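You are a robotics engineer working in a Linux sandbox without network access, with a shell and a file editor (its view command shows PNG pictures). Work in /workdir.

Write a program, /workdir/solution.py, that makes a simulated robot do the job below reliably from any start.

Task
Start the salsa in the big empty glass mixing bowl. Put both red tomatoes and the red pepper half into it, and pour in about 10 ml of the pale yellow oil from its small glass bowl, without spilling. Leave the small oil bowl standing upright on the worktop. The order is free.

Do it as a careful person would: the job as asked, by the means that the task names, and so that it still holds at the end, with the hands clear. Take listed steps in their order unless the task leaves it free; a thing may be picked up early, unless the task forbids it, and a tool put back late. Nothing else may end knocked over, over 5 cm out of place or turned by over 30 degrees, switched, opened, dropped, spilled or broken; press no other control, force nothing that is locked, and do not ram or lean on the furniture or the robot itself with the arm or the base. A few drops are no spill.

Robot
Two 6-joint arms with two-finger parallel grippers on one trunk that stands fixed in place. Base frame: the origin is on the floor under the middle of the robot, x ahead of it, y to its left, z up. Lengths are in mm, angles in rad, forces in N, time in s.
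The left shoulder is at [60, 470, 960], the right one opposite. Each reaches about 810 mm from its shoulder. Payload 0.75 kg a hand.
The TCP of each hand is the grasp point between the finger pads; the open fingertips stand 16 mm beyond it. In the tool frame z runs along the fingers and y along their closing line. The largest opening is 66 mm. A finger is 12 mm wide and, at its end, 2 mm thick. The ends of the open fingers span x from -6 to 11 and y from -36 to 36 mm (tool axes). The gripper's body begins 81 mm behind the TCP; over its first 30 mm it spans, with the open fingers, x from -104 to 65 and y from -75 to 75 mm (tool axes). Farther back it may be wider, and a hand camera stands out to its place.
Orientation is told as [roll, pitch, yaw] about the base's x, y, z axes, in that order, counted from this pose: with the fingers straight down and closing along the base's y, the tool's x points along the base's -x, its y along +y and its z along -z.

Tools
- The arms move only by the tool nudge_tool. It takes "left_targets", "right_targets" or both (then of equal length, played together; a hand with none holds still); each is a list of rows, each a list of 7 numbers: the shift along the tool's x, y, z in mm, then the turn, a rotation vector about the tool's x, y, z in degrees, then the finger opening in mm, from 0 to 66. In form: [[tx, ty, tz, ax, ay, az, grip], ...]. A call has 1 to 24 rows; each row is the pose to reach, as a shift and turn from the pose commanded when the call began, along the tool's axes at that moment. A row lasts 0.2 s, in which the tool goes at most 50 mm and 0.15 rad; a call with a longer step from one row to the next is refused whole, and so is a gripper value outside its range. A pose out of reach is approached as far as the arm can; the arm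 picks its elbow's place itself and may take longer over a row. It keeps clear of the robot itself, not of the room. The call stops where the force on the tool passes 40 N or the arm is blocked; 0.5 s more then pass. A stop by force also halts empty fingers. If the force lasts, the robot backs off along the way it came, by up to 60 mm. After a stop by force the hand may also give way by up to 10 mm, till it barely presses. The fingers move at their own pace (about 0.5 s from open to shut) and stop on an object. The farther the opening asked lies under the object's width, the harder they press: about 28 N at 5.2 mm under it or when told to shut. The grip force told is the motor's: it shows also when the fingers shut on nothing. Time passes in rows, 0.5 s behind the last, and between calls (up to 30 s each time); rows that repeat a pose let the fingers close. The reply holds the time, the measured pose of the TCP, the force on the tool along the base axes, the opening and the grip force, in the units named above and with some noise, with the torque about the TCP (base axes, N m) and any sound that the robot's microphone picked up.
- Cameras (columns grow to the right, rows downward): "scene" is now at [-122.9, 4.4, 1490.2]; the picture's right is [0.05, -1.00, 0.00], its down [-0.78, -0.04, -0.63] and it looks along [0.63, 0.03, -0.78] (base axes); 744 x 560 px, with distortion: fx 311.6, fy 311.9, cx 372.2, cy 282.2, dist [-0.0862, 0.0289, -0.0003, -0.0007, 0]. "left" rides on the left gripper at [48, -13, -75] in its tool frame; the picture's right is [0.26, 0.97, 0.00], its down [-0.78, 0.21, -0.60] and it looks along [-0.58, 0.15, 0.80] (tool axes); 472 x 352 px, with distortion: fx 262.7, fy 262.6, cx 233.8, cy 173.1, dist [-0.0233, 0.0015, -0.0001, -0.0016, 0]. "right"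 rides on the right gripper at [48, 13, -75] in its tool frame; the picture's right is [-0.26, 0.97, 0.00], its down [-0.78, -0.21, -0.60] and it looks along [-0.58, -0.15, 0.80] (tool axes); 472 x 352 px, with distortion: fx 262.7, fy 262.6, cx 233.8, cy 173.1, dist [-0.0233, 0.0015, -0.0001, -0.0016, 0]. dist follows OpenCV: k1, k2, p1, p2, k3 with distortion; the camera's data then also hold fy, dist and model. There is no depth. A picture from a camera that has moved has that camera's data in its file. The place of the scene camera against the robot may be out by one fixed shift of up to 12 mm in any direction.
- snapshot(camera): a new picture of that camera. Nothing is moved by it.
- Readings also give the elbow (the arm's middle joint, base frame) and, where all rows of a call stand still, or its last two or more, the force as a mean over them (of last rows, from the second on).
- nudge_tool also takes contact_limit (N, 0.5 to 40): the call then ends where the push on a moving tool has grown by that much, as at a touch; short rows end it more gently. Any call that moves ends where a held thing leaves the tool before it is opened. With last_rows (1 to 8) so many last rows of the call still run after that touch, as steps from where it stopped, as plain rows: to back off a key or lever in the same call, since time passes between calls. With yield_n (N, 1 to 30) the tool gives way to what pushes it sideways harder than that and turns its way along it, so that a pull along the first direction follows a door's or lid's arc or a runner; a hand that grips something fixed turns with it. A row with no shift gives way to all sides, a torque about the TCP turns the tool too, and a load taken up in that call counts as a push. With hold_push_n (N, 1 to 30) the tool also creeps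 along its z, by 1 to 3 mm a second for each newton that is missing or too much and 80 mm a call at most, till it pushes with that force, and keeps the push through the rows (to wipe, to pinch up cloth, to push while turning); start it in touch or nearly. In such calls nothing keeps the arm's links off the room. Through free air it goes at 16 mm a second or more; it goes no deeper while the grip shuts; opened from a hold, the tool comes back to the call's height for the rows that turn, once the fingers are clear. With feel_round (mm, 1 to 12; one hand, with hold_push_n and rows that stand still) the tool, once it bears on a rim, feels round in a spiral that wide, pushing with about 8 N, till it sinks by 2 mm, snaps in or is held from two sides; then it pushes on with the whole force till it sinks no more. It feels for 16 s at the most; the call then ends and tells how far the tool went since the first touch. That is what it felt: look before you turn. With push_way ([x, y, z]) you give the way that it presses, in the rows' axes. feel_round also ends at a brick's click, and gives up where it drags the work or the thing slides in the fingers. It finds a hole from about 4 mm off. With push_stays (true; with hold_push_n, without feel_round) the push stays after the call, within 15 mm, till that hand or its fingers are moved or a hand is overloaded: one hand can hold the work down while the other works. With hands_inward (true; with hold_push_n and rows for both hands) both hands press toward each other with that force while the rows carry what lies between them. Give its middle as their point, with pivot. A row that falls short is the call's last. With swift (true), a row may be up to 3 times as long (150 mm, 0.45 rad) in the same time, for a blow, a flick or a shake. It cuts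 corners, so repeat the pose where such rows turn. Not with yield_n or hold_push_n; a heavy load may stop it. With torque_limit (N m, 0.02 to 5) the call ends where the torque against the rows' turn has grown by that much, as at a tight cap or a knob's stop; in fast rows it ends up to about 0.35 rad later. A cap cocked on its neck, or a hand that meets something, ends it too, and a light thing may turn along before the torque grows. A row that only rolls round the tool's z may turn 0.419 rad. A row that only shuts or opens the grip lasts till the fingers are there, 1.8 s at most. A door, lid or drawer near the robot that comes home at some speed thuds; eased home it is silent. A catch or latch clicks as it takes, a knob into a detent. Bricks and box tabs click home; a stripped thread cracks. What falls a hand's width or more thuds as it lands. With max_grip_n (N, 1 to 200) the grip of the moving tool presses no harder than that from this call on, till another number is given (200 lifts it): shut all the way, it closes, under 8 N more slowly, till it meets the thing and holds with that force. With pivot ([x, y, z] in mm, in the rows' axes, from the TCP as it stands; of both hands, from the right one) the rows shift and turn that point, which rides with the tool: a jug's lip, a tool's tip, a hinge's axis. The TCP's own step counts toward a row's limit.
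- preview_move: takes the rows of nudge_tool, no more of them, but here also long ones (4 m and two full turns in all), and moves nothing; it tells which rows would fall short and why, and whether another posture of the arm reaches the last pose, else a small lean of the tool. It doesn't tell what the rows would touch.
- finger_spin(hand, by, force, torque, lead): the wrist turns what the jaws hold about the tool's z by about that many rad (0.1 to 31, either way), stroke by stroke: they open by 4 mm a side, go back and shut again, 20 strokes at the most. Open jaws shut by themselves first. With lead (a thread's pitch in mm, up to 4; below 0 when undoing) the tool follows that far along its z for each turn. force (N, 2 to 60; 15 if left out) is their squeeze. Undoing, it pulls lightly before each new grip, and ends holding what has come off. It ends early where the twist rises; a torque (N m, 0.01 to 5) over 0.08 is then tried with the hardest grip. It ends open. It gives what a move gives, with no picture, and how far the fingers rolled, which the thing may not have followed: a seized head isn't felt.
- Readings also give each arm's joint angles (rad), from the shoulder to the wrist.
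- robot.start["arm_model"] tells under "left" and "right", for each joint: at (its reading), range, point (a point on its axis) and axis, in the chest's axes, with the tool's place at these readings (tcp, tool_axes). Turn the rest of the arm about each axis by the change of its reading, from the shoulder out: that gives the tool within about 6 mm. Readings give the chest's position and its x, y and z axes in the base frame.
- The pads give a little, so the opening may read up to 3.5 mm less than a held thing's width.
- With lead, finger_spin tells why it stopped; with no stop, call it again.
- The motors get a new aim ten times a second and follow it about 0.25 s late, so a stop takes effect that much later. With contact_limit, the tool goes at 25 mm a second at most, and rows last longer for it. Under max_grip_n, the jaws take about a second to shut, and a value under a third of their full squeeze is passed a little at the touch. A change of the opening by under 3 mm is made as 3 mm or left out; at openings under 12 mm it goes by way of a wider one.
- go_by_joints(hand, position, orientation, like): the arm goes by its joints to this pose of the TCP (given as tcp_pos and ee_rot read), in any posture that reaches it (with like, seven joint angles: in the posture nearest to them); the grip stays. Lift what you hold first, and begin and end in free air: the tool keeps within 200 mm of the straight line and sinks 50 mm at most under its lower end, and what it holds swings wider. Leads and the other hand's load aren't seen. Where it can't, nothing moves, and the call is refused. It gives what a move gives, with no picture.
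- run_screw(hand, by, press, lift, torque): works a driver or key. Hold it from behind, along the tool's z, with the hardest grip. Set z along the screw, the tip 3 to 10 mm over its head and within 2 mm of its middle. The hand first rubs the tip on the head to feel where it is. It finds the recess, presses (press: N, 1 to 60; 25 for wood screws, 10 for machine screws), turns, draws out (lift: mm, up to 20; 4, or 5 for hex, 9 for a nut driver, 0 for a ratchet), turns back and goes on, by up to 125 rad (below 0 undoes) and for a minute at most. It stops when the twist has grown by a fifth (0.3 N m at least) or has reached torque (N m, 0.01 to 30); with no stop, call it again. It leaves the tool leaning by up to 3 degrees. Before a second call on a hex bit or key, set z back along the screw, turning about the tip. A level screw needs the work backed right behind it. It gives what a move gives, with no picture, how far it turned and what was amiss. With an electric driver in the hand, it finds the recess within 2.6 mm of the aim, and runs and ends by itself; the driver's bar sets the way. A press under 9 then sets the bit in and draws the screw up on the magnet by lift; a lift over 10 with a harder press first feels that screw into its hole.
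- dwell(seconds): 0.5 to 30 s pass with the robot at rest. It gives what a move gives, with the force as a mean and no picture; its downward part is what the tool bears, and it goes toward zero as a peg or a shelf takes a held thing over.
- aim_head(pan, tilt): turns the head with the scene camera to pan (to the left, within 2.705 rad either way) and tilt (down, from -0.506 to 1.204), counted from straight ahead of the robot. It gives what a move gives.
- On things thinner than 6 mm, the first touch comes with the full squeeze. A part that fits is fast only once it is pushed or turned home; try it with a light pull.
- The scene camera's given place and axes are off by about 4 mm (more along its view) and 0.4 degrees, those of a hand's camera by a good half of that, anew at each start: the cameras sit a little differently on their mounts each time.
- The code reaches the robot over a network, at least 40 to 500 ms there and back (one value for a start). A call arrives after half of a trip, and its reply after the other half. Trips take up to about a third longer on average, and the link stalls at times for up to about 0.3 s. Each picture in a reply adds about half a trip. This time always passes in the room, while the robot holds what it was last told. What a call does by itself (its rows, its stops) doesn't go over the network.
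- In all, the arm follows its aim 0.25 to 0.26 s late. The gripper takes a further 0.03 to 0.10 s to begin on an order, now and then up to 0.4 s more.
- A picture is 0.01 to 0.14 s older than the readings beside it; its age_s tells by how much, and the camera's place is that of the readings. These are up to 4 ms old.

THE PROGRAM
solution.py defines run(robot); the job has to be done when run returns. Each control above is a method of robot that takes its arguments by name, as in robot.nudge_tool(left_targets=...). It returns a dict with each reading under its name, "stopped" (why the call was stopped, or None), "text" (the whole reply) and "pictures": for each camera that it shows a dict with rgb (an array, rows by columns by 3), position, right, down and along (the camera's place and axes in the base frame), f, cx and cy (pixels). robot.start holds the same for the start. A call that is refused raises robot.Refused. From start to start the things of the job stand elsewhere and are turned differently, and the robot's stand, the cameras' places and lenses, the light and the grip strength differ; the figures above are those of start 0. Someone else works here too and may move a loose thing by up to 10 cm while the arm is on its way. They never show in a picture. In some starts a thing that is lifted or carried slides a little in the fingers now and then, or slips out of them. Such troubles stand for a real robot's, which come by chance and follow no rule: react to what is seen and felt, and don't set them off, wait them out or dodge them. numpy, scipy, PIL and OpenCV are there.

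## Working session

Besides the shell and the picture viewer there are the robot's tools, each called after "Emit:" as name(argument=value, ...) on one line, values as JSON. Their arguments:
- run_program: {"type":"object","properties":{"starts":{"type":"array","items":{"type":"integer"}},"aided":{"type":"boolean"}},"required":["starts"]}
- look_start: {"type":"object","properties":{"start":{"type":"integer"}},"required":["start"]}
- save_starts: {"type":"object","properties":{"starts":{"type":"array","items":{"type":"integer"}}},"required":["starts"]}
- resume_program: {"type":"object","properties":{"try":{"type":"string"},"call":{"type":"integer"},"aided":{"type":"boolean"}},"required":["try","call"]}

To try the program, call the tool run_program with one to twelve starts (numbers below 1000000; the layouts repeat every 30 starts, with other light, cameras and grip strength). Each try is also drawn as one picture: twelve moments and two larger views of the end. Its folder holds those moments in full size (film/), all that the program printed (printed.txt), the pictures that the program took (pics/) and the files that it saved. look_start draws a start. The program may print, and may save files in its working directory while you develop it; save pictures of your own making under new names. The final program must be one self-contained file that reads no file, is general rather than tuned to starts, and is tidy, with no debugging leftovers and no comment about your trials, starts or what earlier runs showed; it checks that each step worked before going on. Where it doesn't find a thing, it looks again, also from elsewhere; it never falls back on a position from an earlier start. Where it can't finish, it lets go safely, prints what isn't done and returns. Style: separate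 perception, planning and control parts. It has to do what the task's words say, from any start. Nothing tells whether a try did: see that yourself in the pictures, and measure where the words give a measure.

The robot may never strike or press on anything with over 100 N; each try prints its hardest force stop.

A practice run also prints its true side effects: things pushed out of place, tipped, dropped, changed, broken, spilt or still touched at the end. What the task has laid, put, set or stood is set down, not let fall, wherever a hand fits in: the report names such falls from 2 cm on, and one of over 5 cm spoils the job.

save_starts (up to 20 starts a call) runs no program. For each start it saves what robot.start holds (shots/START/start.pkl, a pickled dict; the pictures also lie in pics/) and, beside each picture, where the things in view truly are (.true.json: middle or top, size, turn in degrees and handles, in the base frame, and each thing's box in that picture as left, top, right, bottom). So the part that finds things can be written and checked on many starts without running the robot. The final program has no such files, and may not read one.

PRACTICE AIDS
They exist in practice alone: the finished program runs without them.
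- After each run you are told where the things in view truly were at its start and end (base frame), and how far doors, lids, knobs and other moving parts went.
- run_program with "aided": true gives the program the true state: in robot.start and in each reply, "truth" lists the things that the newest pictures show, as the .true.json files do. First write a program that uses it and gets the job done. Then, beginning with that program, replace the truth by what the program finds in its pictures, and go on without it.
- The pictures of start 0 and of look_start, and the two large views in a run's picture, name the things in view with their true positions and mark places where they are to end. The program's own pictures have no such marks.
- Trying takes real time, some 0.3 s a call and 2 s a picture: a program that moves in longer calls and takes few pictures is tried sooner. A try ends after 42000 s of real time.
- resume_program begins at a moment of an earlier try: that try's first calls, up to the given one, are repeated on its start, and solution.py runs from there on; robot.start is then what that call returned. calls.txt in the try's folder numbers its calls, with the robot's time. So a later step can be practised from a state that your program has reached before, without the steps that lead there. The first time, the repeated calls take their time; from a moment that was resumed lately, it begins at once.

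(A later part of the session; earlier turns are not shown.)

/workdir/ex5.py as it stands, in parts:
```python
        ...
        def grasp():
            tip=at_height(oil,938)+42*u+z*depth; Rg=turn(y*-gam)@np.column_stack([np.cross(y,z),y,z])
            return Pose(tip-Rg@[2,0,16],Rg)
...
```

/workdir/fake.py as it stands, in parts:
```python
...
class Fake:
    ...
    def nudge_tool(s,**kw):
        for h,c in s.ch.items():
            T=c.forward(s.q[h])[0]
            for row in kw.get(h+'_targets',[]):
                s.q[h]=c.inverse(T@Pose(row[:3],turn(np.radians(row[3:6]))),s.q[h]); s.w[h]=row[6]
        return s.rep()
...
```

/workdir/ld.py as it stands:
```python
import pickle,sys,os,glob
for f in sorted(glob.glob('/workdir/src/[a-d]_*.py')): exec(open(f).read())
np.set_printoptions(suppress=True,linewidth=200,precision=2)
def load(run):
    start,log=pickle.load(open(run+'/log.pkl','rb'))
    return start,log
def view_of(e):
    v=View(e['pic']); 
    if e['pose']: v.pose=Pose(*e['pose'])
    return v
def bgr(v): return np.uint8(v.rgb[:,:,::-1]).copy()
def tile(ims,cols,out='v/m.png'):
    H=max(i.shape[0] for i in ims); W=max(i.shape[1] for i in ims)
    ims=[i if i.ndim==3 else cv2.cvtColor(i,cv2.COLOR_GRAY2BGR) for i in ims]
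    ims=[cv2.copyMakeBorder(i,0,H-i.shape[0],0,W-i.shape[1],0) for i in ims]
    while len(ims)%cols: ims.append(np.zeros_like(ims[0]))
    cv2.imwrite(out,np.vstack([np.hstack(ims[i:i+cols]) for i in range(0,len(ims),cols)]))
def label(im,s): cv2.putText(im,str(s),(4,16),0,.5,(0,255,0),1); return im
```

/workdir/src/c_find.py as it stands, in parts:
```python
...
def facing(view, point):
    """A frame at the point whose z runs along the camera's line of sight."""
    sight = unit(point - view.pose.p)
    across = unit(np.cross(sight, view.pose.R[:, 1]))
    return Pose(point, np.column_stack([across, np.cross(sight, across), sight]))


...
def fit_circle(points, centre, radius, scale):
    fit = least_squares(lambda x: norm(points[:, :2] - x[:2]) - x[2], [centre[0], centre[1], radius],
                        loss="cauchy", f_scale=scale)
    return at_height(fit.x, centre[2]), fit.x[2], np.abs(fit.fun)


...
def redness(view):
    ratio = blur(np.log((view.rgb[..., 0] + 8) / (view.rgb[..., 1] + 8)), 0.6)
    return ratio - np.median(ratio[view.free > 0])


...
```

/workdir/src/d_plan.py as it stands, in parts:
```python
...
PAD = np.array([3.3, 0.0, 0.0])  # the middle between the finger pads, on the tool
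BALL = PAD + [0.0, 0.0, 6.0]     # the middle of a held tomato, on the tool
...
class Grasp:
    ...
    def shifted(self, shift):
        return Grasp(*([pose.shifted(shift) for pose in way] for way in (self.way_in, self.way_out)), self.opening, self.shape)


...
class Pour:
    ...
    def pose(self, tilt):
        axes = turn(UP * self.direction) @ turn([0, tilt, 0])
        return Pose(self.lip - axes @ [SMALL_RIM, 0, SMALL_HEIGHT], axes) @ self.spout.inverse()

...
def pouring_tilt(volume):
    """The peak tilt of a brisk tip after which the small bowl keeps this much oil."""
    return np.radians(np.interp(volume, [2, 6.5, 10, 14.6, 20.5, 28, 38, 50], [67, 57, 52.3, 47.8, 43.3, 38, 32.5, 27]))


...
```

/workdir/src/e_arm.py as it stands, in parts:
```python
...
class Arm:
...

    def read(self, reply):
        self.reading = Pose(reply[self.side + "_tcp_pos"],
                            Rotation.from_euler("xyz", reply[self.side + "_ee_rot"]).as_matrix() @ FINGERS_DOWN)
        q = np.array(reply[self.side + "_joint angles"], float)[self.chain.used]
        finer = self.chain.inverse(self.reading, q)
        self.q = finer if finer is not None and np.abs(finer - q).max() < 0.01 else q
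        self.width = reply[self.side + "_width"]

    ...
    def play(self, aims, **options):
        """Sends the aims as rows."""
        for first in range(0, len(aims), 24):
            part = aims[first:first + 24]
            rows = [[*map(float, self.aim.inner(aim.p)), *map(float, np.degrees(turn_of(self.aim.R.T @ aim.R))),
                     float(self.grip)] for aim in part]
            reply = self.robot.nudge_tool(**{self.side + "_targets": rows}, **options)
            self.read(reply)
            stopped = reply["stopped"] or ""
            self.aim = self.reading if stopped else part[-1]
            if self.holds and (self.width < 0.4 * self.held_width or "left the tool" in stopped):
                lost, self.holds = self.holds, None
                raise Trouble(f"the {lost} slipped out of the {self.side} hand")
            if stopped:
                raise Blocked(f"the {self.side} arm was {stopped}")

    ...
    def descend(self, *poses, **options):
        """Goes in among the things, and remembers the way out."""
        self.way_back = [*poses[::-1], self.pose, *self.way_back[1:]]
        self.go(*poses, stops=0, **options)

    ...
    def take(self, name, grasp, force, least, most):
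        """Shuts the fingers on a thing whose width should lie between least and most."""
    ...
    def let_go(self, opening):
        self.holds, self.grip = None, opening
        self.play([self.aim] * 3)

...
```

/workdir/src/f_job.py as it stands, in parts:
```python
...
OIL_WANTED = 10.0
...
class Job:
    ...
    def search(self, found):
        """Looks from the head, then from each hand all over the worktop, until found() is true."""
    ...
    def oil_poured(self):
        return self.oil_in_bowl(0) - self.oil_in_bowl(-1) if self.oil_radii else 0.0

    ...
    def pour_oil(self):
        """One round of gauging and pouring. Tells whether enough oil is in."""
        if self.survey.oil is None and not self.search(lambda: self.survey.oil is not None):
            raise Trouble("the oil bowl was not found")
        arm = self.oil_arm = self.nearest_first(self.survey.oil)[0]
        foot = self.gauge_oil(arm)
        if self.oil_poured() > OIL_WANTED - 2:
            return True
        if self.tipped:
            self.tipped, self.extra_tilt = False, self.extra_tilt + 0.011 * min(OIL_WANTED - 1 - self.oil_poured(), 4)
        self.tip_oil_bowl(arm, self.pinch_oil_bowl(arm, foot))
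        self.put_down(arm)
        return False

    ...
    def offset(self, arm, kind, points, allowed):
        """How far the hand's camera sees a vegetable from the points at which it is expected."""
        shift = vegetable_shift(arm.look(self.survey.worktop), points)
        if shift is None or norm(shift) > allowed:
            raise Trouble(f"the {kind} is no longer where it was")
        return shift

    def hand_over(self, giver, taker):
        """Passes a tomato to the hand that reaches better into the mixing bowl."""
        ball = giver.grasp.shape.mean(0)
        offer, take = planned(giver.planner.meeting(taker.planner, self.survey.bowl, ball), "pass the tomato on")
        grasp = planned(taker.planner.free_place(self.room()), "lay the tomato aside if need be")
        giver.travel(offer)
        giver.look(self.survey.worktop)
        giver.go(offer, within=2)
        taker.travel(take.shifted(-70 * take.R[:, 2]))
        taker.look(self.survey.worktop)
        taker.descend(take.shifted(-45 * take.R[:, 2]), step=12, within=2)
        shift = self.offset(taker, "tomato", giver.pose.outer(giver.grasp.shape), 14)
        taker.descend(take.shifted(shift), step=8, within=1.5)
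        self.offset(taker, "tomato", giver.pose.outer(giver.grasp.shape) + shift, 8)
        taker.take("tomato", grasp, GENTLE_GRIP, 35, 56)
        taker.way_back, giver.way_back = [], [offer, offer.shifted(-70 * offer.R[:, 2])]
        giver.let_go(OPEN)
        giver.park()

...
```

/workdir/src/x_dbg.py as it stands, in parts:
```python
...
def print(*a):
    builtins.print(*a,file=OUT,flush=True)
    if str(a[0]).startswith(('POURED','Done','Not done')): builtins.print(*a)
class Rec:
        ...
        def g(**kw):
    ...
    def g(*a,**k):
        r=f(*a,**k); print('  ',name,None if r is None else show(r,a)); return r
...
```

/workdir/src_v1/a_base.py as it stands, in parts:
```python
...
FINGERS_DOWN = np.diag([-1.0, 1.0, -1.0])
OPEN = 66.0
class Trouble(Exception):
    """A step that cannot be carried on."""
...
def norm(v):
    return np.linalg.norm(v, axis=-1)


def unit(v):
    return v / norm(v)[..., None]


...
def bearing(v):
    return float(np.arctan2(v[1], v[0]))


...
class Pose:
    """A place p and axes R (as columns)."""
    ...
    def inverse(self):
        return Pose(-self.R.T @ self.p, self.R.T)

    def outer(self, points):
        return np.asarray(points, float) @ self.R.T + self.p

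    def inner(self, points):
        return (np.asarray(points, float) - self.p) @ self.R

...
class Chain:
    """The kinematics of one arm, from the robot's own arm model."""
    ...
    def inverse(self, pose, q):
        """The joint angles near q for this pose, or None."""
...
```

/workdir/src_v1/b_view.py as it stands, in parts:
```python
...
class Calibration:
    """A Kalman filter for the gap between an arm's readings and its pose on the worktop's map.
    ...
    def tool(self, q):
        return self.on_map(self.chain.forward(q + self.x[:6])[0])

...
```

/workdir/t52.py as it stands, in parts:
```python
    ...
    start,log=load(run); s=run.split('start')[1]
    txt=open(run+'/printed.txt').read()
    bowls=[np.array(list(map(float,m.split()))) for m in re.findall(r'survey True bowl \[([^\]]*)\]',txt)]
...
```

```bash
cd /workdir; python3 - <<'E'
import pickle
for s,rg in ((66,[(84,98),(125,137)]),(73,[(84,96)]),(52,[(88,101)]),(63,[(66,77)])):
    C=pickle.load(open('runs/068_start%d/calls.pkl'%s,'rb'))
    for a,b in rg:
        print(s)
        for n,name,kw,rep in C:
            if a<=n<=b: print(' ',n,rep['t'],[k[0] for k in kw if 'targets' in k],rep.get('left_tcp_pos'),rep.get('left_ee_rot'),rep.get('left_width'),rep.get('right_tcp_pos'))
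E
```

```text
66
  84 169.2 ['l'] [473.4, 162.0, 1033.7] [0.012, -0.115, -0.585] 47.6 [298.0, -470.7, 1159.8]
  85 174.2 ['l'] [407.8, -74.8, 1060.4] [-0.971, 0.035, 0.031] 47.6 [297.7, -470.8, 1160.0]
  87 176.2 ['l'] [405.5, -76.2, 1061.4] [-0.981, 0.042, 0.017] 47.6 [297.7, -470.9, 1160.0]
  88 181.2 ['r'] [406.0, -76.4, 1061.8] [-0.981, 0.042, 0.016] 47.6 [403.5, -141.1, 1101.1]
  90 183.8 ['r'] [406.1, -76.6, 1061.9] [-0.981, 0.042, 0.016] 47.6 [403.5, -121.4, 1087.7]
  92 187.3 ['r'] [406.4, -76.7, 1061.8] [-0.983, 0.042, 0.016] 47.6 [403.9, -82.0, 1059.3]
  93 188.4 ['r'] [406.4, -76.7, 1061.7] [-0.983, 0.042, 0.016] 47.6 [401.1, -82.2, 1058.6]
  94 189.6 ['r'] [406.5, -76.7, 1061.6] [-0.983, 0.042, 0.016] 47.6 [402.2, -82.6, 1057.4]
  95 190.7 ['r'] [406.6, -76.8, 1061.5] [-0.983, 0.042, 0.016] 47.6 [403.0, -84.4, 1056.4]
  96 191.9 ['r'] [406.6, -76.8, 1061.4] [-0.981, 0.042, 0.016] 47.6 [402.5, -84.2, 1061.3]
  98 195.2 ['r'] [406.8, -76.8, 1061.0] [-0.981, 0.042, 0.016] 47.6 [401.4, -140.3, 1101.2]
66
  125 252.0 ['l'] [473.4, 162.8, 1035.6] [0.017, -0.121, -0.588] 48.1 [298.2, -469.8, 1163.0]
  126 257.1 ['l'] [404.9, -76.9, 1057.9] [-0.967, 0.042, 0.022] 48.1 [298.1, -469.9, 1163.1]
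  128 259.0 ['l'] [405.1, -77.7, 1059.6] [-0.979, 0.047, 0.019] 48.1 [298.0, -469.9, 1163.2]
  129 260.1 ['l'] [406.6, -76.7, 1059.6] [-0.974, 0.033, 0.017] 48.1 [298.0, -469.9, 1163.2]
  130 261.3 ['l'] [407.4, -77.0, 1061.6] [-0.977, 0.038, 0.023] 48.1 [298.0, -469.9, 1163.2]
  131 266.2 ['r'] [407.8, -76.9, 1062.0] [-0.981, 0.038, 0.021] 48.1 [399.6, -142.0, 1099.3]
  133 269.0 ['r'] [408.0, -76.9, 1061.9] [-0.981, 0.038, 0.021] 48.1 [401.8, -121.9, 1082.6]
  135 272.7 ['r'] [408.3, -77.0, 1061.8] [-0.981, 0.038, 0.021] 48.1 [402.4, -81.5, 1057.9]
  137 276.1 ['r'] [408.6, -77.1, 1061.8] [-0.981, 0.038, 0.021] 48.1 [398.2, -139.9, 1091.8]
73
  84 159.8 ['l'] [396.6, -79.5, 1054.1] [-0.935, -0.103, -0.06] 48.1 [294.6, -475.3, 1166.5]
  85 160.8 ['l'] [397.3, -79.0, 1055.2] [-0.93, -0.112, -0.061] 48.1 [294.6, -475.3, 1166.6]
  86 161.9 ['l'] [395.4, -80.3, 1052.6] [-0.936, -0.099, -0.053] 48.1 [294.6, -475.4, 1166.6]
  87 163.0 ['l'] [394.8, -80.2, 1056.7] [-0.934, -0.105, -0.061] 48.1 [294.5, -475.4, 1166.6]
  88 167.9 ['r'] [394.4, -80.2, 1058.3] [-0.937, -0.106, -0.059] 48.1 [393.8, -139.7, 1099.7]
  90 170.5 ['r'] [394.5, -80.0, 1059.3] [-0.937, -0.108, -0.059] 48.1 [397.4, -119.8, 1085.7]
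  92 173.9 ['r'] [394.0, -79.9, 1060.3] [-0.939, -0.108, -0.059] 48.1 [398.8, -78.9, 1060.0]
  93 175.0 ['r'] [394.0, -79.9, 1060.7] [-0.941, -0.11, -0.06] 48.1 [399.3, -77.6, 1061.2]
  95 177.0 ['r'] [394.1, -80.0, 1061.2] [-0.941, -0.11, -0.06] 48.1 [398.7, -77.9, 1060.0]
  96 178.5 ['l'] [393.1, -80.7, 1062.1] [-0.944, -0.108, -0.061] 65.9 [399.0, -78.3, 1059.1]
52
  88 183.6 ['l'] [398.6, -70.5, 1061.7] [-0.965, -0.015, 0.003] 47.4 [295.6, -452.9, 1159.2]
  90 185.6 ['l'] [399.0, -71.6, 1060.2] [-0.977, -0.009, -0.002] 47.4 [295.5, -452.8, 1159.2]
  91 190.6 ['r'] [399.4, -71.5, 1058.3] [-0.974, -0.007, 0.0] 47.4 [399.6, -134.6, 1104.0]
  93 193.3 ['r'] [399.5, -71.1, 1057.5] [-0.974, -0.005, 0.002] 47.4 [400.7, -113.8, 1088.6]
  94 194.4 ['r'] [399.6, -71.1, 1057.1] [-0.974, -0.005, 0.002] 47.4 [402.7, -114.1, 1090.1]
  95 195.5 ['r'] [399.8, -71.2, 1057.0] [-0.972, -0.005, 0.002] 47.4 [403.9, -115.6, 1092.3]
  97 199.1 ['r'] [399.9, -71.3, 1056.2] [-0.972, -0.004, 0.002] 47.4 [404.6, -79.1, 1070.0]
  98 200.2 ['r'] [399.9, -71.3, 1056.0] [-0.972, -0.004, 0.002] 47.4 [403.3, -79.3, 1068.3]
  100 202.3 ['r'] [399.5, -71.6, 1055.7] [-0.972, -0.004, 0.002] 47.4 [403.4, -80.0, 1067.3]
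  101 204.0 ['l'] [399.2, -71.6, 1055.3] [-0.972, -0.004, 0.0] 66.0 [403.4, -80.0, 1066.9]
63
  67 143.9 ['l'] [451.4, -12.8, 1065.3] [-0.993, -0.037, -0.064] 46.8 [292.9, -484.5, 1174.8]
  68 145.1 ['l'] [450.9, -13.2, 1065.3] [-0.991, -0.031, -0.068] 46.8 [292.8, -484.5, 1174.8]
  69 146.4 ['l'] [450.0, -13.7, 1066.7] [-0.997, -0.036, -0.07] 46.8 [292.8, -484.5, 1174.8]
  70 151.5 ['r'] [449.4, -13.9, 1067.9] [-0.998, -0.037, -0.07] 46.8 [439.5, -77.5, 1092.6]
  72 154.5 ['r'] [449.1, -14.0, 1068.8] [-0.998, -0.039, -0.07] 46.8 [438.4, -57.1, 1083.8]
  74 158.3 ['r'] [448.8, -13.9, 1069.7] [-1.0, -0.039, -0.07] 46.8 [439.9, -17.8, 1058.7]
  76 161.0 ['r'] [448.5, -13.7, 1070.4] [-1.0, -0.04, -0.068] 46.8 [440.2, -17.8, 1056.4]
  77 162.7 ['l'] [448.9, -13.7, 1071.0] [-1.002, -0.038, -0.066] 65.9 [440.0, -17.8, 1055.5]
```

```bash
cd /workdir; cat > t59.py <<'E'
from ld import *
import json
for f in ['shots/0','shots/6','shots/13']:
    for j in glob.glob(f+'/pics/*scene*.true.json'):
        T=json.load(open(j)); T=T if isinstance(T,list) else T.get('things',T)
        print([(t['name'],t.get('size')) for t in T if 'tomato' in t['name'] or 'red pepper' in t['name']])
for run in sys.argv[1:]:
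    start,log=load(run); giver=None; C=pickle.load(open(run+'/calls.pkl','rb'))
    for e in log:
        if 'pic' not in e or 'hand_over' not in e['tag']: continue
        if e['holds']: giver=e; continue
        view=view_of(e)
        side=giver['side']; chest=Pose(start["chest position"], Rotation.from_matrix(np.array(start["chest axes"]).T).as_matrix())
        chain=Chain(start['arm_model'][side],chest); cal=Calibration(chain,None); cal.x=giver['x']
        rep=[c for c in C if c[0]<e['n']][-1][3]
        reading=Pose(rep[side+'_tcp_pos'],Rotation.from_euler("xyz",rep[side+"_ee_rot"]).as_matrix()@FINGERS_DOWN)
        q=chain.inverse(reading,giver['q']); g=cal.tool(q); pts=g.outer(giver['shape']); c=pts.mean(0)
        # edge fit
        ratio=redness(view); mask=np.uint8(ratio>0.55); fr=facing(view,c)
        cs=np.vstack([k[:,0] for k in cv2.findContours(mask,cv2.RETR_EXTERNAL,cv2.CHAIN_APPROX_NONE)[0]]).astype(float)
        bright=cv2.dilate(np.uint8((view.rgb[...,1]>0.45*np.percentile(view.rgb[...,1],85))&(ratio<0.3)),np.ones((5,5),np.uint8))
        cs=cs[bright[cs[:,1].astype(int),cs[:,0].astype(int)]>0]
        rays=view.rays(cs); s=fr.R[:,2]; D=norm(c-view.pose.p)
        flat=fr.inner(view.pose.p+rays*(D/(rays@s))[:,None])[:,:2]; flat=flat[(norm(flat)<38)&(norm(flat)>16)]
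        cc,r,m=fit_circle(flat,np.zeros(3),25,0.7)
        T=Pose(*e['tool']); d=24.5/np.sin(np.arctan(r/D))
        seen=view.pose.p+unit(fr.outer(cc)-view.pose.p)*d
        print(run[-2:],e['n'],giver['width'],'believed in taker',T.inner(c).round(1),'D %.0f r %.1f n %d'%(D,r,(m<1).sum()),'seen',T.inner(seen).round(1),'in giver',giver['shape'].mean(0).round(1),g.inner(seen).round(1))
E
python3 t59.py runs/068_start*
```

```text
[('tomato', None), ('tomato', None), ('red pepper half', [66.0, 63.0, 31.0])]
[('tomato', None), ('tomato', None), ('red pepper half', [66.0, 63.0, 31.0])]
[('tomato', None), ('tomato', None), ('red pepper half', [66.0, 63.0, 31.0])]
52 92 47.4 believed in taker [ 2.8  5.9 72.3] D 158 r 25.0 n 165 seen [ 4.1  3.9 71.5] in giver [ 4.2 -0.   5.9] [ 6.2 -1.3  5. ]
52 96 47.4 believed in taker [-0.3  2.2 49.9] D 139 r 25.1 n 175 seen [ 1.4  0.1 49.2] in giver [ 4.2 -0.   5.9] [ 6.3 -1.3  4.6]
52 99 47.4 believed in taker [-0.7  3.   5.6] D 99 r 25.6 n 209 seen [1.7 1.  5.3] in giver [ 4.2 -0.   5.9] [ 6.2 -1.3  3.8]
63 71 46.8 believed in taker [ 6.6 -1.  70.2] D 150 r 24.3 n 172 seen [ 7.2  1.9 74. ] in giver [4.8 0.  5.6] [2.  3.3 3.5]
63 73 46.8 believed in taker [ 3.3 -0.8 47.8] D 130 r 24.4 n 187 seen [ 3.9  2.4 51.4] in giver [4.8 0.  5.6] [1.7 3.  3.6]
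63 75 46.8 believed in taker [ 4.1 -3.4  1.5] D 88 r 25.1 n 208 seen [ 4.4 -0.1  3.8] in giver [4.8 0.  5.6] [1.5 2.  4.3]
63 111 48.6 believed in taker [ 0.8  0.5 77.7] D 159 r 24.2 n 155 seen [-6.   3.7 79.8] in giver [ 5.4 -0.   5.1] [ 2.2  4.7 10.4]
63 113 48.6 believed in taker [ 5.3 -1.7 47.4] D 129 r 24.5 n 160 seen [-1.3  1.4 47.7] in giver [ 5.4 -0.   5.1] [ 2.3  3.  11. ]
63 115 48.6 believed in taker [ 9.9 -5.2  4.1] D 88 r 24.1 n 214 seen [ 1.4 -1.6  5.8] in giver [ 5.4 -0.   5.1] [ 1.8  5.1 12.1]
66 89 47.6 believed in taker [ 0.5  0.4 72.9] D 161 r 24.8 n 156 seen [ 3.2  1.1 73.6] in giver [3.7 0.  6. ] [ 3.1 -0.5  3.2]
66 91 47.6 believed in taker [-0.5  0.  49.9] D 139 r 25.4 n 174 seen [ 3.9  0.9 48.9] in giver [3.7 0.  6. ] [ 2.9 -2.7  2.4]
66 97 47.6 believed in taker [-0.2  1.   4.7] D 99 r 26.8 n 231 seen [6.5 2.7 2.6] in giver [3.7 0.  6. ] [ 2.1 -4.7  0.7]
66 132 48.1 believed in taker [ 0.6  4.8 73.6] D 161 r 25.3 n 168 seen [ 6.4  7.  72.4] in giver [3.7 0.  6. ] [ 1.5 -3.6  1.1]
66 134 48.1 believed in taker [ 1.8  2.3 48.7] D 137 r 25.8 n 184 seen [ 8.7  4.8 46.6] in giver [3.7 0.  6. ] [ 1.2 -4.8  0.5]
66 136 48.1 believed in taker [-0.1  1.7 -0. ] D 94 r 27.3 n 198 seen [ 8.1  5.  -2.2] in giver [3.7 0.  6. ] [ 0.4 -5.3 -0.6]
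66 191 47.8 believed in taker [ 0.2  6.  73.2] D 161 r 24.8 n 156 seen [ 0.5  5.5 73.2] in giver [ 3.7 -0.   6. ] [ 4.2 -0.2  5.7]
66 194 47.8 believed in taker [ 1.8  1.7 47.7] D 136 r 25.3 n 186 seen [ 3.   0.5 45.6] in giver [ 3.7 -0.   6. ] [ 4.9 -2.4  5.8]
66 200 47.8 believed in taker [5.  4.1 2.5] D 94 r 26.6 n 235 seen [ 7.8  3.1 -0.8] in giver [ 3.7 -0.   6. ] [ 4.7 -4.2  4.9]
66 233 48.2 believed in taker [-0.   1.2 71. ] D 159 r 24.8 n 154 seen [ 2.8  1.7 72.2] in giver [ 3.7 -0.   6. ] [ 3.2 -0.1  2.9]
66 236 48.2 believed in taker [ 1.   1.5 49.8] D 139 r 25.3 n 178 seen [ 5.4  1.7 49.2] in giver [ 3.7 -0.   6. ] [ 3.5 -2.3  2.2]
66 242 48.2 believed in taker [0.  0.7 2.4] D 97 r 26.5 n 205 seen [5.9 1.1 1.1] in giver [ 3.7 -0.   6. ] [ 3.3 -3.6  1.2]
66 270 47.6 believed in taker [-1.5  4.  73.1] D 161 r 24.8 n 163 seen [ 1.   5.6 74. ] in giver [3.7 0.  6. ] [ 2.1 -0.3  3.3]
66 274 47.6 believed in taker [-0.5  0.6 51. ] D 140 r 25.3 n 176 seen [ 3.6  2.  50.1] in giver [3.7 0.  6. ] [ 2.3 -2.6  2.6]
66 280 47.6 believed in taker [-2.7 -0.8  4.3] D 100 r 26.5 n 216 seen [2.8 1.  2.9] in giver [3.7 0.  6. ] [ 2.  -3.6  1.6]
66 312 48.8 believed in taker [ 1.7  4.2 70.9] D 158 r 24.9 n 160 seen [ 1.9  3.2 70.1] in giver [ 3.7 -0.   6. ] [ 4.7 -0.8  6.2]
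66 316 48.8 believed in taker [-0.9  2.6 49.9] D 139 r 25.3 n 179 seen [ 0.1  1.1 47.7] in giver [ 3.7 -0.   6. ] [ 5.3 -2.4  6. ]
66 318 48.8 believed in taker [1.2 2.8 6.7] D 99 r 26.3 n 220 seen [3.4 1.5 3.7] in giver [ 3.7 -0.   6. ] [ 5.1 -3.6  5.2]
73 89 48.1 believed in taker [ 5.6  5.2 72.5] D 153 r 24.4 n 172 seen [ 8.8  8.9 76. ] in giver [4.1 0.3 5.9] [0.4 2.3 1.5]
73 91 48.1 believed in taker [ 6.9  1.1 48.8] D 130 r 24.9 n 187 seen [11.6  4.2 50.5] in giver [4.1 0.3 5.9] [1. 0. 1.]
73 94 48.1 believed in taker [ 4.9 -2.5  0.4] D 87 r 26.7 n 258 seen [11.1  1.   0.4] in giver [4.1 0.3 5.9] [ 0.5 -2.2  0.3]
```

```bash
cd /workdir; cat > t60.py <<'E'
from ld import *
import re
# pepper grasps: last offset picture and the picture over the bowl
ims=[]
for run in sys.argv[1:]:
    start,log=load(run); log=[e for e in log if 'pic' in e and e.get('side')!='scene']
    txt=open(run+'/log.txt').read() if os.path.exists(run+'/log.txt') else open(run+'/printed.txt').read()
    for m in re.finditer(r'\[(\d+)\] TAKE pepper half ([\d.]+)',txt):
        n=int(m.group(1)); a=[e for e in log if e['n']<n][-1]; b=[e for e in log if e['n']>n][:1]
        for e in [a]+b:
            im=bgr(view_of(e))[0:260,40:400]; im=cv2.resize(im,None,fx=.8,fy=.8,interpolation=cv2.INTER_AREA)
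            ims.append(label(im,'%s %d w%s %.1f'%(run[5:].replace('_start','/'),e['n'],m.group(2),e['width'])))
tile(ims,6)
E
python3 t60.py runs/068_start*
```

```text
(no output)
```

View /workdir/v/m.png

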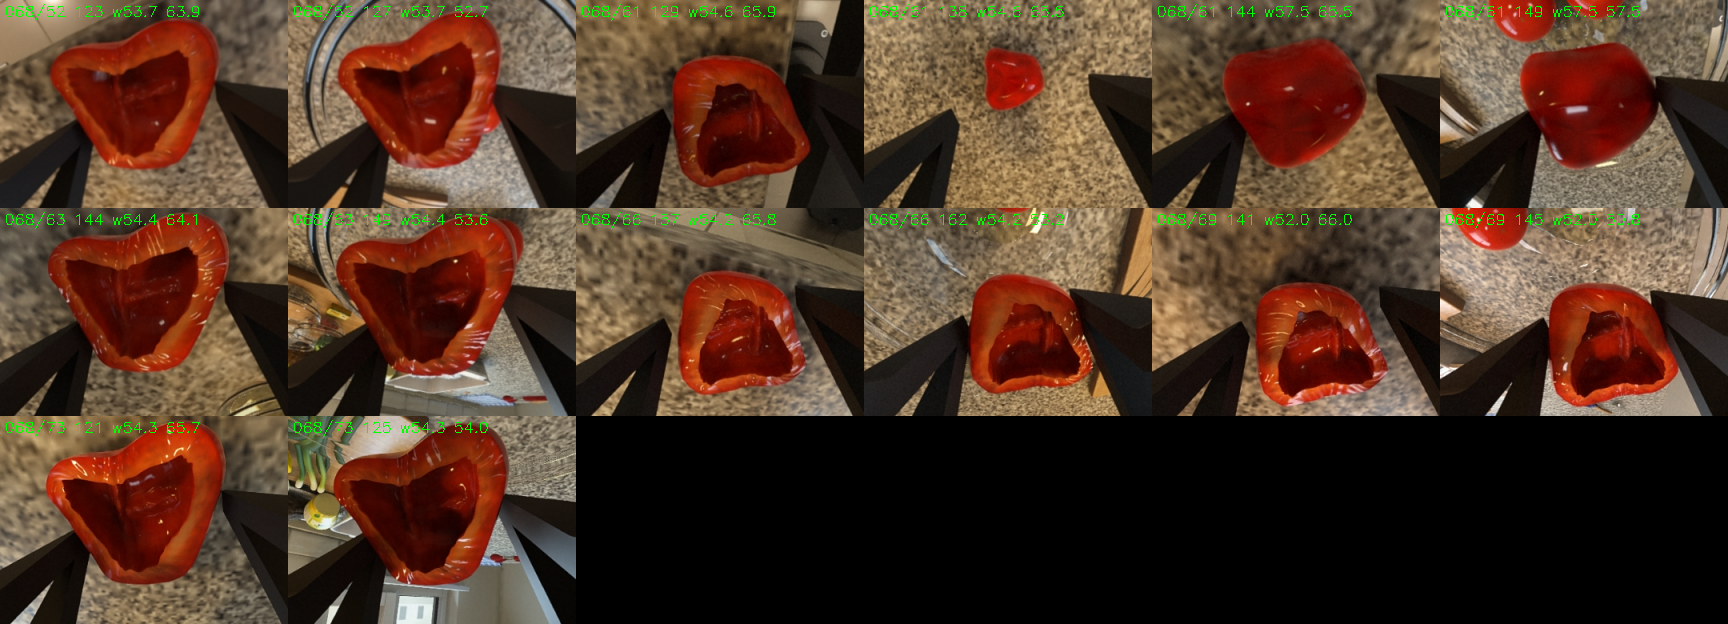

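```bash
cd /workdir; python3 - <<'E'
import pickle
C=pickle.load(open('runs/068_start61/calls.pkl','rb'))
sel=[(n,kw) for n,name,kw,rep in C if 130<=n<=132]
for n,name,kw,rep in C:
    if 128<=n<=133: print(n,len(kw['right_targets']),{k:v for k,v in rep.items() if k in('t','right_tcp_pos','right_ee_rot','right_width','right_finger_force','stopped')})
print([[round(x) for x in r] for r in sel[-1][1]['right_targets']])
sel[0][1]['max_grip_n']=12
open('solution.py','w').write('CALLS=%r\ndef run(robot):\n    for n,kw in CALLS:\n        r=robot.nudge_tool(**kw); print(n,r["t"],r["right_tcp_pos"],r["right_width"],r["right_finger_force"],r["stopped"])\n'%sel)
E
```

```text
128 10 {'stopped': None, 't': 252.4, 'right_tcp_pos': [282.4, -301.7, 926.2], 'right_ee_rot': [0.021, 0.065, 1.861], 'right_width': 65.9, 'right_finger_force': 0.1}
130 3 {'stopped': None, 't': 254.3, 'right_tcp_pos': [281.9, -302.5, 925.0], 'right_ee_rot': [0.023, 0.066, 1.86], 'right_width': 54.6, 'right_finger_force': 5.8}
131 12 {'stopped': None, 't': 257.5, 'right_tcp_pos': [282.7, -305.3, 1041.3], 'right_ee_rot': [0.03, 0.066, 1.846], 'right_width': 54.2, 'right_finger_force': 4.0}
132 15 {'stopped': 'stopped in row 7 (right hand): the held thing left the tool; the commanded pose is now the measured one', 't': 260.9, 'right_tcp_pos': [333.5, -205.2, 1058.5], 'right_ee_rot': [-0.044, 0.08, 1.944], 'right_width': 30.9, 'right_finger_force': 0.0}
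133 21 {'stopped': None, 't': 265.9, 'right_tcp_pos': [294.4, -467.5, 1161.4], 'right_ee_rot': [-0.045, 0.04, -0.009], 'right_width': 65.5, 'right_finger_force': 0.0}
[[-6, -7, 5, -1, 1, -1, 0], [-15, -17, 1, -1, 1, -1, 0], [-30, -33, -4, 0, 1, -2, 0], [-45, -47, -8, 1, 1, -4, 0], [-62, -61, -11, 2, 1, -5, 0], [-79, -74, -14, 3, 1, -6, 0], [-96, -86, -16, 4, 1, -7, 0], [-115, -97, -16, 5, 1, -8, 0], [-134, -106, -16, 6, 1, -9, 0], [-154, -115, -15, 6, 1, -10, 0], [-174, -122, -13, 7, 1, -11, 0], [-194, -129, -10, 8, 1, -12, 0], [-208, -132, -8, 9, 1, -13, 0], [-215, -134, -6, 9, 1, -13, 0], [-215, -134, -6, 9, 1, -13, 0]]
```

Emit:
resume_program(try="068_start61", call=129)

```text
start 61: the program ran to its end; ended at 261 s after 3 calls; force stops 0; side effects: red pepper is still touched; picture: runs/069_start61/film.png
truly, at the start (base frame, mm): tomato middle [349.0, 133.0, 923.0]; glass mixing bowl middle [377.0, -61.0, 949.0], turned 1.0 degrees; tomato middle [446.0, 254.0, 921.0]; red pepper half middle [274.0, -291.0, 916.0], turned -90.0 degrees; oil bowl middle [431.0, -250.0, 919.0], turned 101.0 degrees; speckled worktop top [690.0, -50.0, 900.0], turned -90.0 degrees; teaspoon middle [410.0, 650.0, 907.0], turned -82.0 degrees; pastry brush middle [490.0, 670.0, 906.0], turned -75.0 degrees; pepper bowl middle [637.0, -208.0, 937.0], turned -90.0 degrees; stock cube middle [629.0, -145.0, 923.0], turned -90.0 degrees
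truly, at the end (base frame, mm): tomato middle [352.0, -93.0, 928.0]; glass mixing bowl middle [377.0, -61.0, 949.0], turned 1.0 degrees; tomato middle [412.0, -83.0, 928.0]; red pepper half middle [344.0, -55.0, 1034.0], turned -79.0 degrees; oil bowl middle [440.0, -249.0, 919.0], turned 109.0 degrees; stock cube middle [629.0, -145.0, 923.0], turned -90.0 degrees; teaspoon middle [410.0, 650.0, 907.0], turned -82.0 degrees; pepper bowl middle [637.0, -208.0, 937.0], turned -90.0 degrees; spring onion middle [681.0, 17.0, 923.0], turned -162.0 degrees; spring onion middle [685.0, -6.0, 922.0], turned -159.0 degrees; spring onion middle [697.0, -20.0, 922.0], turned -152.0 degrees; paprika bowl middle [696.0, -143.0, 937.0], turned -90.0 degrees; yellow pepper half middle [707.0, -51.0, 933.0], turned -162.0 degrees; chopping board middle [698.0, -100.0, 909.0], turned -78.0 degrees; pastry brush middle [490.0, 670.0, 906.0], turned -75.0 degrees; sea bream middle [712.0, 148.0, 920.0]
truly, parts that move: right middle cupboard door turns from 0 (shut) to 108 (open) degrees: 0 at the start, 0 to 0 on the way, 0 at the end
130 254.1 [281.2, -302.9, 924.7] 54.2 6.9 None
131 257.2 [282.9, -305.3, 1041.4] 52.9 9.8 None
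132 261.0 [355.1, -64.3, 1041.6] 51.4 10.0 None
```

```bash
cd /workdir; sed -i "s/'max_grip_n': 12/'max_grip_n': 4.5/" solution.py; grep -c "max_grip_n': 4.5" solution.py
```

```text
1
```

Emit:
resume_program(try="068_start61", call=129)

```text
start 61: the program ran to its end; ended at 261 s after 3 calls; force stops 0; side effects: red pepper is still touched; picture: runs/070_start61/film.png
truly, at the start (base frame, mm): tomato middle [349.0, 133.0, 923.0]; glass mixing bowl middle [377.0, -61.0, 949.0], turned 1.0 degrees; tomato middle [446.0, 254.0, 921.0]; red pepper half middle [274.0, -291.0, 916.0], turned -90.0 degrees; oil bowl middle [431.0, -250.0, 919.0], turned 101.0 degrees; speckled worktop top [690.0, -50.0, 900.0], turned -90.0 degrees; teaspoon middle [410.0, 650.0, 907.0], turned -82.0 degrees; pastry brush middle [490.0, 670.0, 906.0], turned -75.0 degrees; pepper bowl middle [637.0, -208.0, 937.0], turned -90.0 degrees; stock cube middle [629.0, -145.0, 923.0], turned -90.0 degrees
truly, at the end (base frame, mm): tomato middle [352.0, -93.0, 928.0]; glass mixing bowl middle [377.0, -61.0, 949.0], turned 1.0 degrees; tomato middle [412.0, -83.0, 928.0]; red pepper half middle [345.0, -56.0, 1033.0], turned -76.0 degrees; oil bowl middle [440.0, -249.0, 919.0], turned 109.0 degrees; stock cube middle [629.0, -145.0, 923.0], turned -90.0 degrees; teaspoon middle [410.0, 650.0, 907.0], turned -82.0 degrees; pepper bowl middle [637.0, -208.0, 937.0], turned -90.0 degrees; spring onion middle [681.0, 17.0, 923.0], turned -162.0 degrees; spring onion middle [685.0, -6.0, 922.0], turned -159.0 degrees; spring onion middle [697.0, -20.0, 922.0], turned -152.0 degrees; paprika bowl middle [696.0, -143.0, 937.0], turned -90.0 degrees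; yellow pepper half middle [707.0, -51.0, 933.0], turned -162.0 degrees; chopping board middle [698.0, -100.0, 909.0], turned -78.0 degrees; pastry brush middle [490.0, 670.0, 906.0], turned -75.0 degrees; sea bream middle [712.0, 148.0, 920.0]
truly, parts that move: right middle cupboard door turns from 0 (shut) to 108 (open) degrees: 0 at the start, 0 to 0 on the way, 0 at the end
130 254.1 [281.9, -302.3, 925.4] 54.6 5.1 None
131 257.2 [282.6, -305.3, 1041.1] 54.2 4.2 None
132 261.0 [354.8, -64.5, 1041.3] 54.2 4.8 None
```

```bash
cd /workdir; cat > t61.py <<'E'
from ld import *
import re
for run in sys.argv[1:]:
    txt=open(run+'/log.txt').read() if os.path.exists(run+'/log.txt') else open(run+'/printed.txt').read()
    start,log=load(run); C=pickle.load(open(run+'/calls.pkl','rb'))
    m=re.search(r'POURED (\[.*?\]) (\[.*?\])',txt)
    if not m: continue
    V=eval(m.group(1)); close=eval(m.group(2))
    peaks=[float(x) for x in re.findall(r'PEAK ([\d.]+)',txt)]
    takes=re.findall(r'\[(\d+)\] TAKE oil bowl ([\d.]+)',txt); lets=[l for l in re.findall(r'\[(\d+)\] LETGO ([\d.]+)',txt) if float(l[1])<9]
    pours=[e for e in log if e['tag']=='pour']; helds=[e for e in log if e['tag']=='held']
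    out=[]
    for k,p in enumerate(pours):
        sp=Pose(*p['spout']); held=Pose(*helds[k]['held']); side=bearing(sp.inner(PAD))
        t=takes[k if len(takes)==len(pours) else -1]
        ws=[c[3].get('right_width') for c in C if c[0]>int(t[0])][:8]
        pad=held.inner(PAD)
        out.append('peak %.1f side %.2f pad r%.1f z%.1f w %s %s'%(peaks[k],side,norm(pad[:2]),pad[2],t[1],ws[:5]))
    print(run[5:],V,close); [print('     ',o) for o in out]
E
python3 t61.py runs/067_start* runs/068_start*
```

```text
068_start52 [29.1, 20.7] [28.5, 28.8]
      peak 44.3 side -1.90 pad r41.3 z35.7 w 3.4 [3.2, 3.2, 3.2, 3.2, 3.2]
068_start61 [28.6, 22.3, 16.5] [28.7, 28.7]
      peak 44.6 side -1.90 pad r40.6 z38.4 w 3.2 [3.1, 2.6, 2.6, 2.6, 2.6]
      peak 46.3 side -1.90 pad r40.5 z39.0 w 2.3 [2.1, 2.1, 2.1, 2.1, 2.1]
068_start63 [28.1, 18.8] [27.2, 27.2]
      peak 45.5 side -1.55 pad r40.5 z37.7 w 3.6 [3.6, 3.6, 3.6, 3.6, 3.2]
068_start66 [28.0, 19.7] [28.7, 28.7]
      peak 45.0 side -1.90 pad r41.1 z37.3 w 3.5 [3.4, 3.4, 3.1, 3.1, 3.1]
068_start69 [29.5, 22.0, 18.4] [28.8, 28.9]
      peak 44.2 side -1.90 pad r40.4 z36.9 w 2.8 [2.8, 2.4, 2.2, 2.2, 2.2]
      peak 45.2 side -1.90 pad r40.5 z37.2 w 2.2 [2.2, 2.2, 2.2, 2.2, 2.2]
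068_start73 [28.8, 18.5] [28.6, 28.0]
      peak 44.8 side -1.90 pad r40.7 z37.0 w 3.4 [3.4, 3.4, 3.4, 3.4, 3.4]
```

```bash
cd /workdir; python3 - <<'E'
p='src/e_arm.py'; s=open(p).read()
s=s.replace('''                lost, self.holds = self.holds, None
                raise Trouble(f"the {lost} slipped out of the {self.side} hand")''','''                # The fingers open on the spot, so that they carry off nothing that they have shut on instead.
                lost = self.holds
                self.let_go(min(OPEN, round(self.held_width) + 14))
                raise Trouble(f"the {lost} slipped out of the {self.side} hand")''')
s=s.replace('''    def read(self, reply):
        self.reading''','''    def read(self, reply):
        self.reply = reply
        self.reading''')
open(p,'w').write(s)
p='src/f_job.py'; s=open(p).read()
s=s.replace('''        shift = self.offset(taker, "tomato", giver.pose.outer(giver.grasp.shape), 14)
        taker.descend(take.shifted(shift), step=8, within=1.5)
        self.offset(taker, "tomato", giver.pose.outer(giver.grasp.shape) + shift, 8)
''','''        giver.read(taker.reply)
        tomato = giver.pose.outer(giver.grasp.shape)
        tomato += self.offset(taker, "tomato", tomato, 14)
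        taker.descend(take.shifted(tomato.mean(0) - take.outer(BALL)), step=8, within=1.5)
        self.offset(taker, "tomato", tomato, 8)
''')
s=s.replace("min(OIL_WANTED - 1 - self.oil_poured(), 4)","min(OIL_WANTED - 2 - self.oil_poured(), 4)")
open(p,'w').write(s)
p='src/d_plan.py'; s=open(p).read()
s=s.replace("[67, 57, 52.3, 47.8, 43.3, 38, 32.5, 27]","[68, 58, 53.4, 49, 44.5, 39, 33.5, 28]")
open(p,'w').write(s)
E
./build.sh dbg
```

```text
1654 solution.py
```

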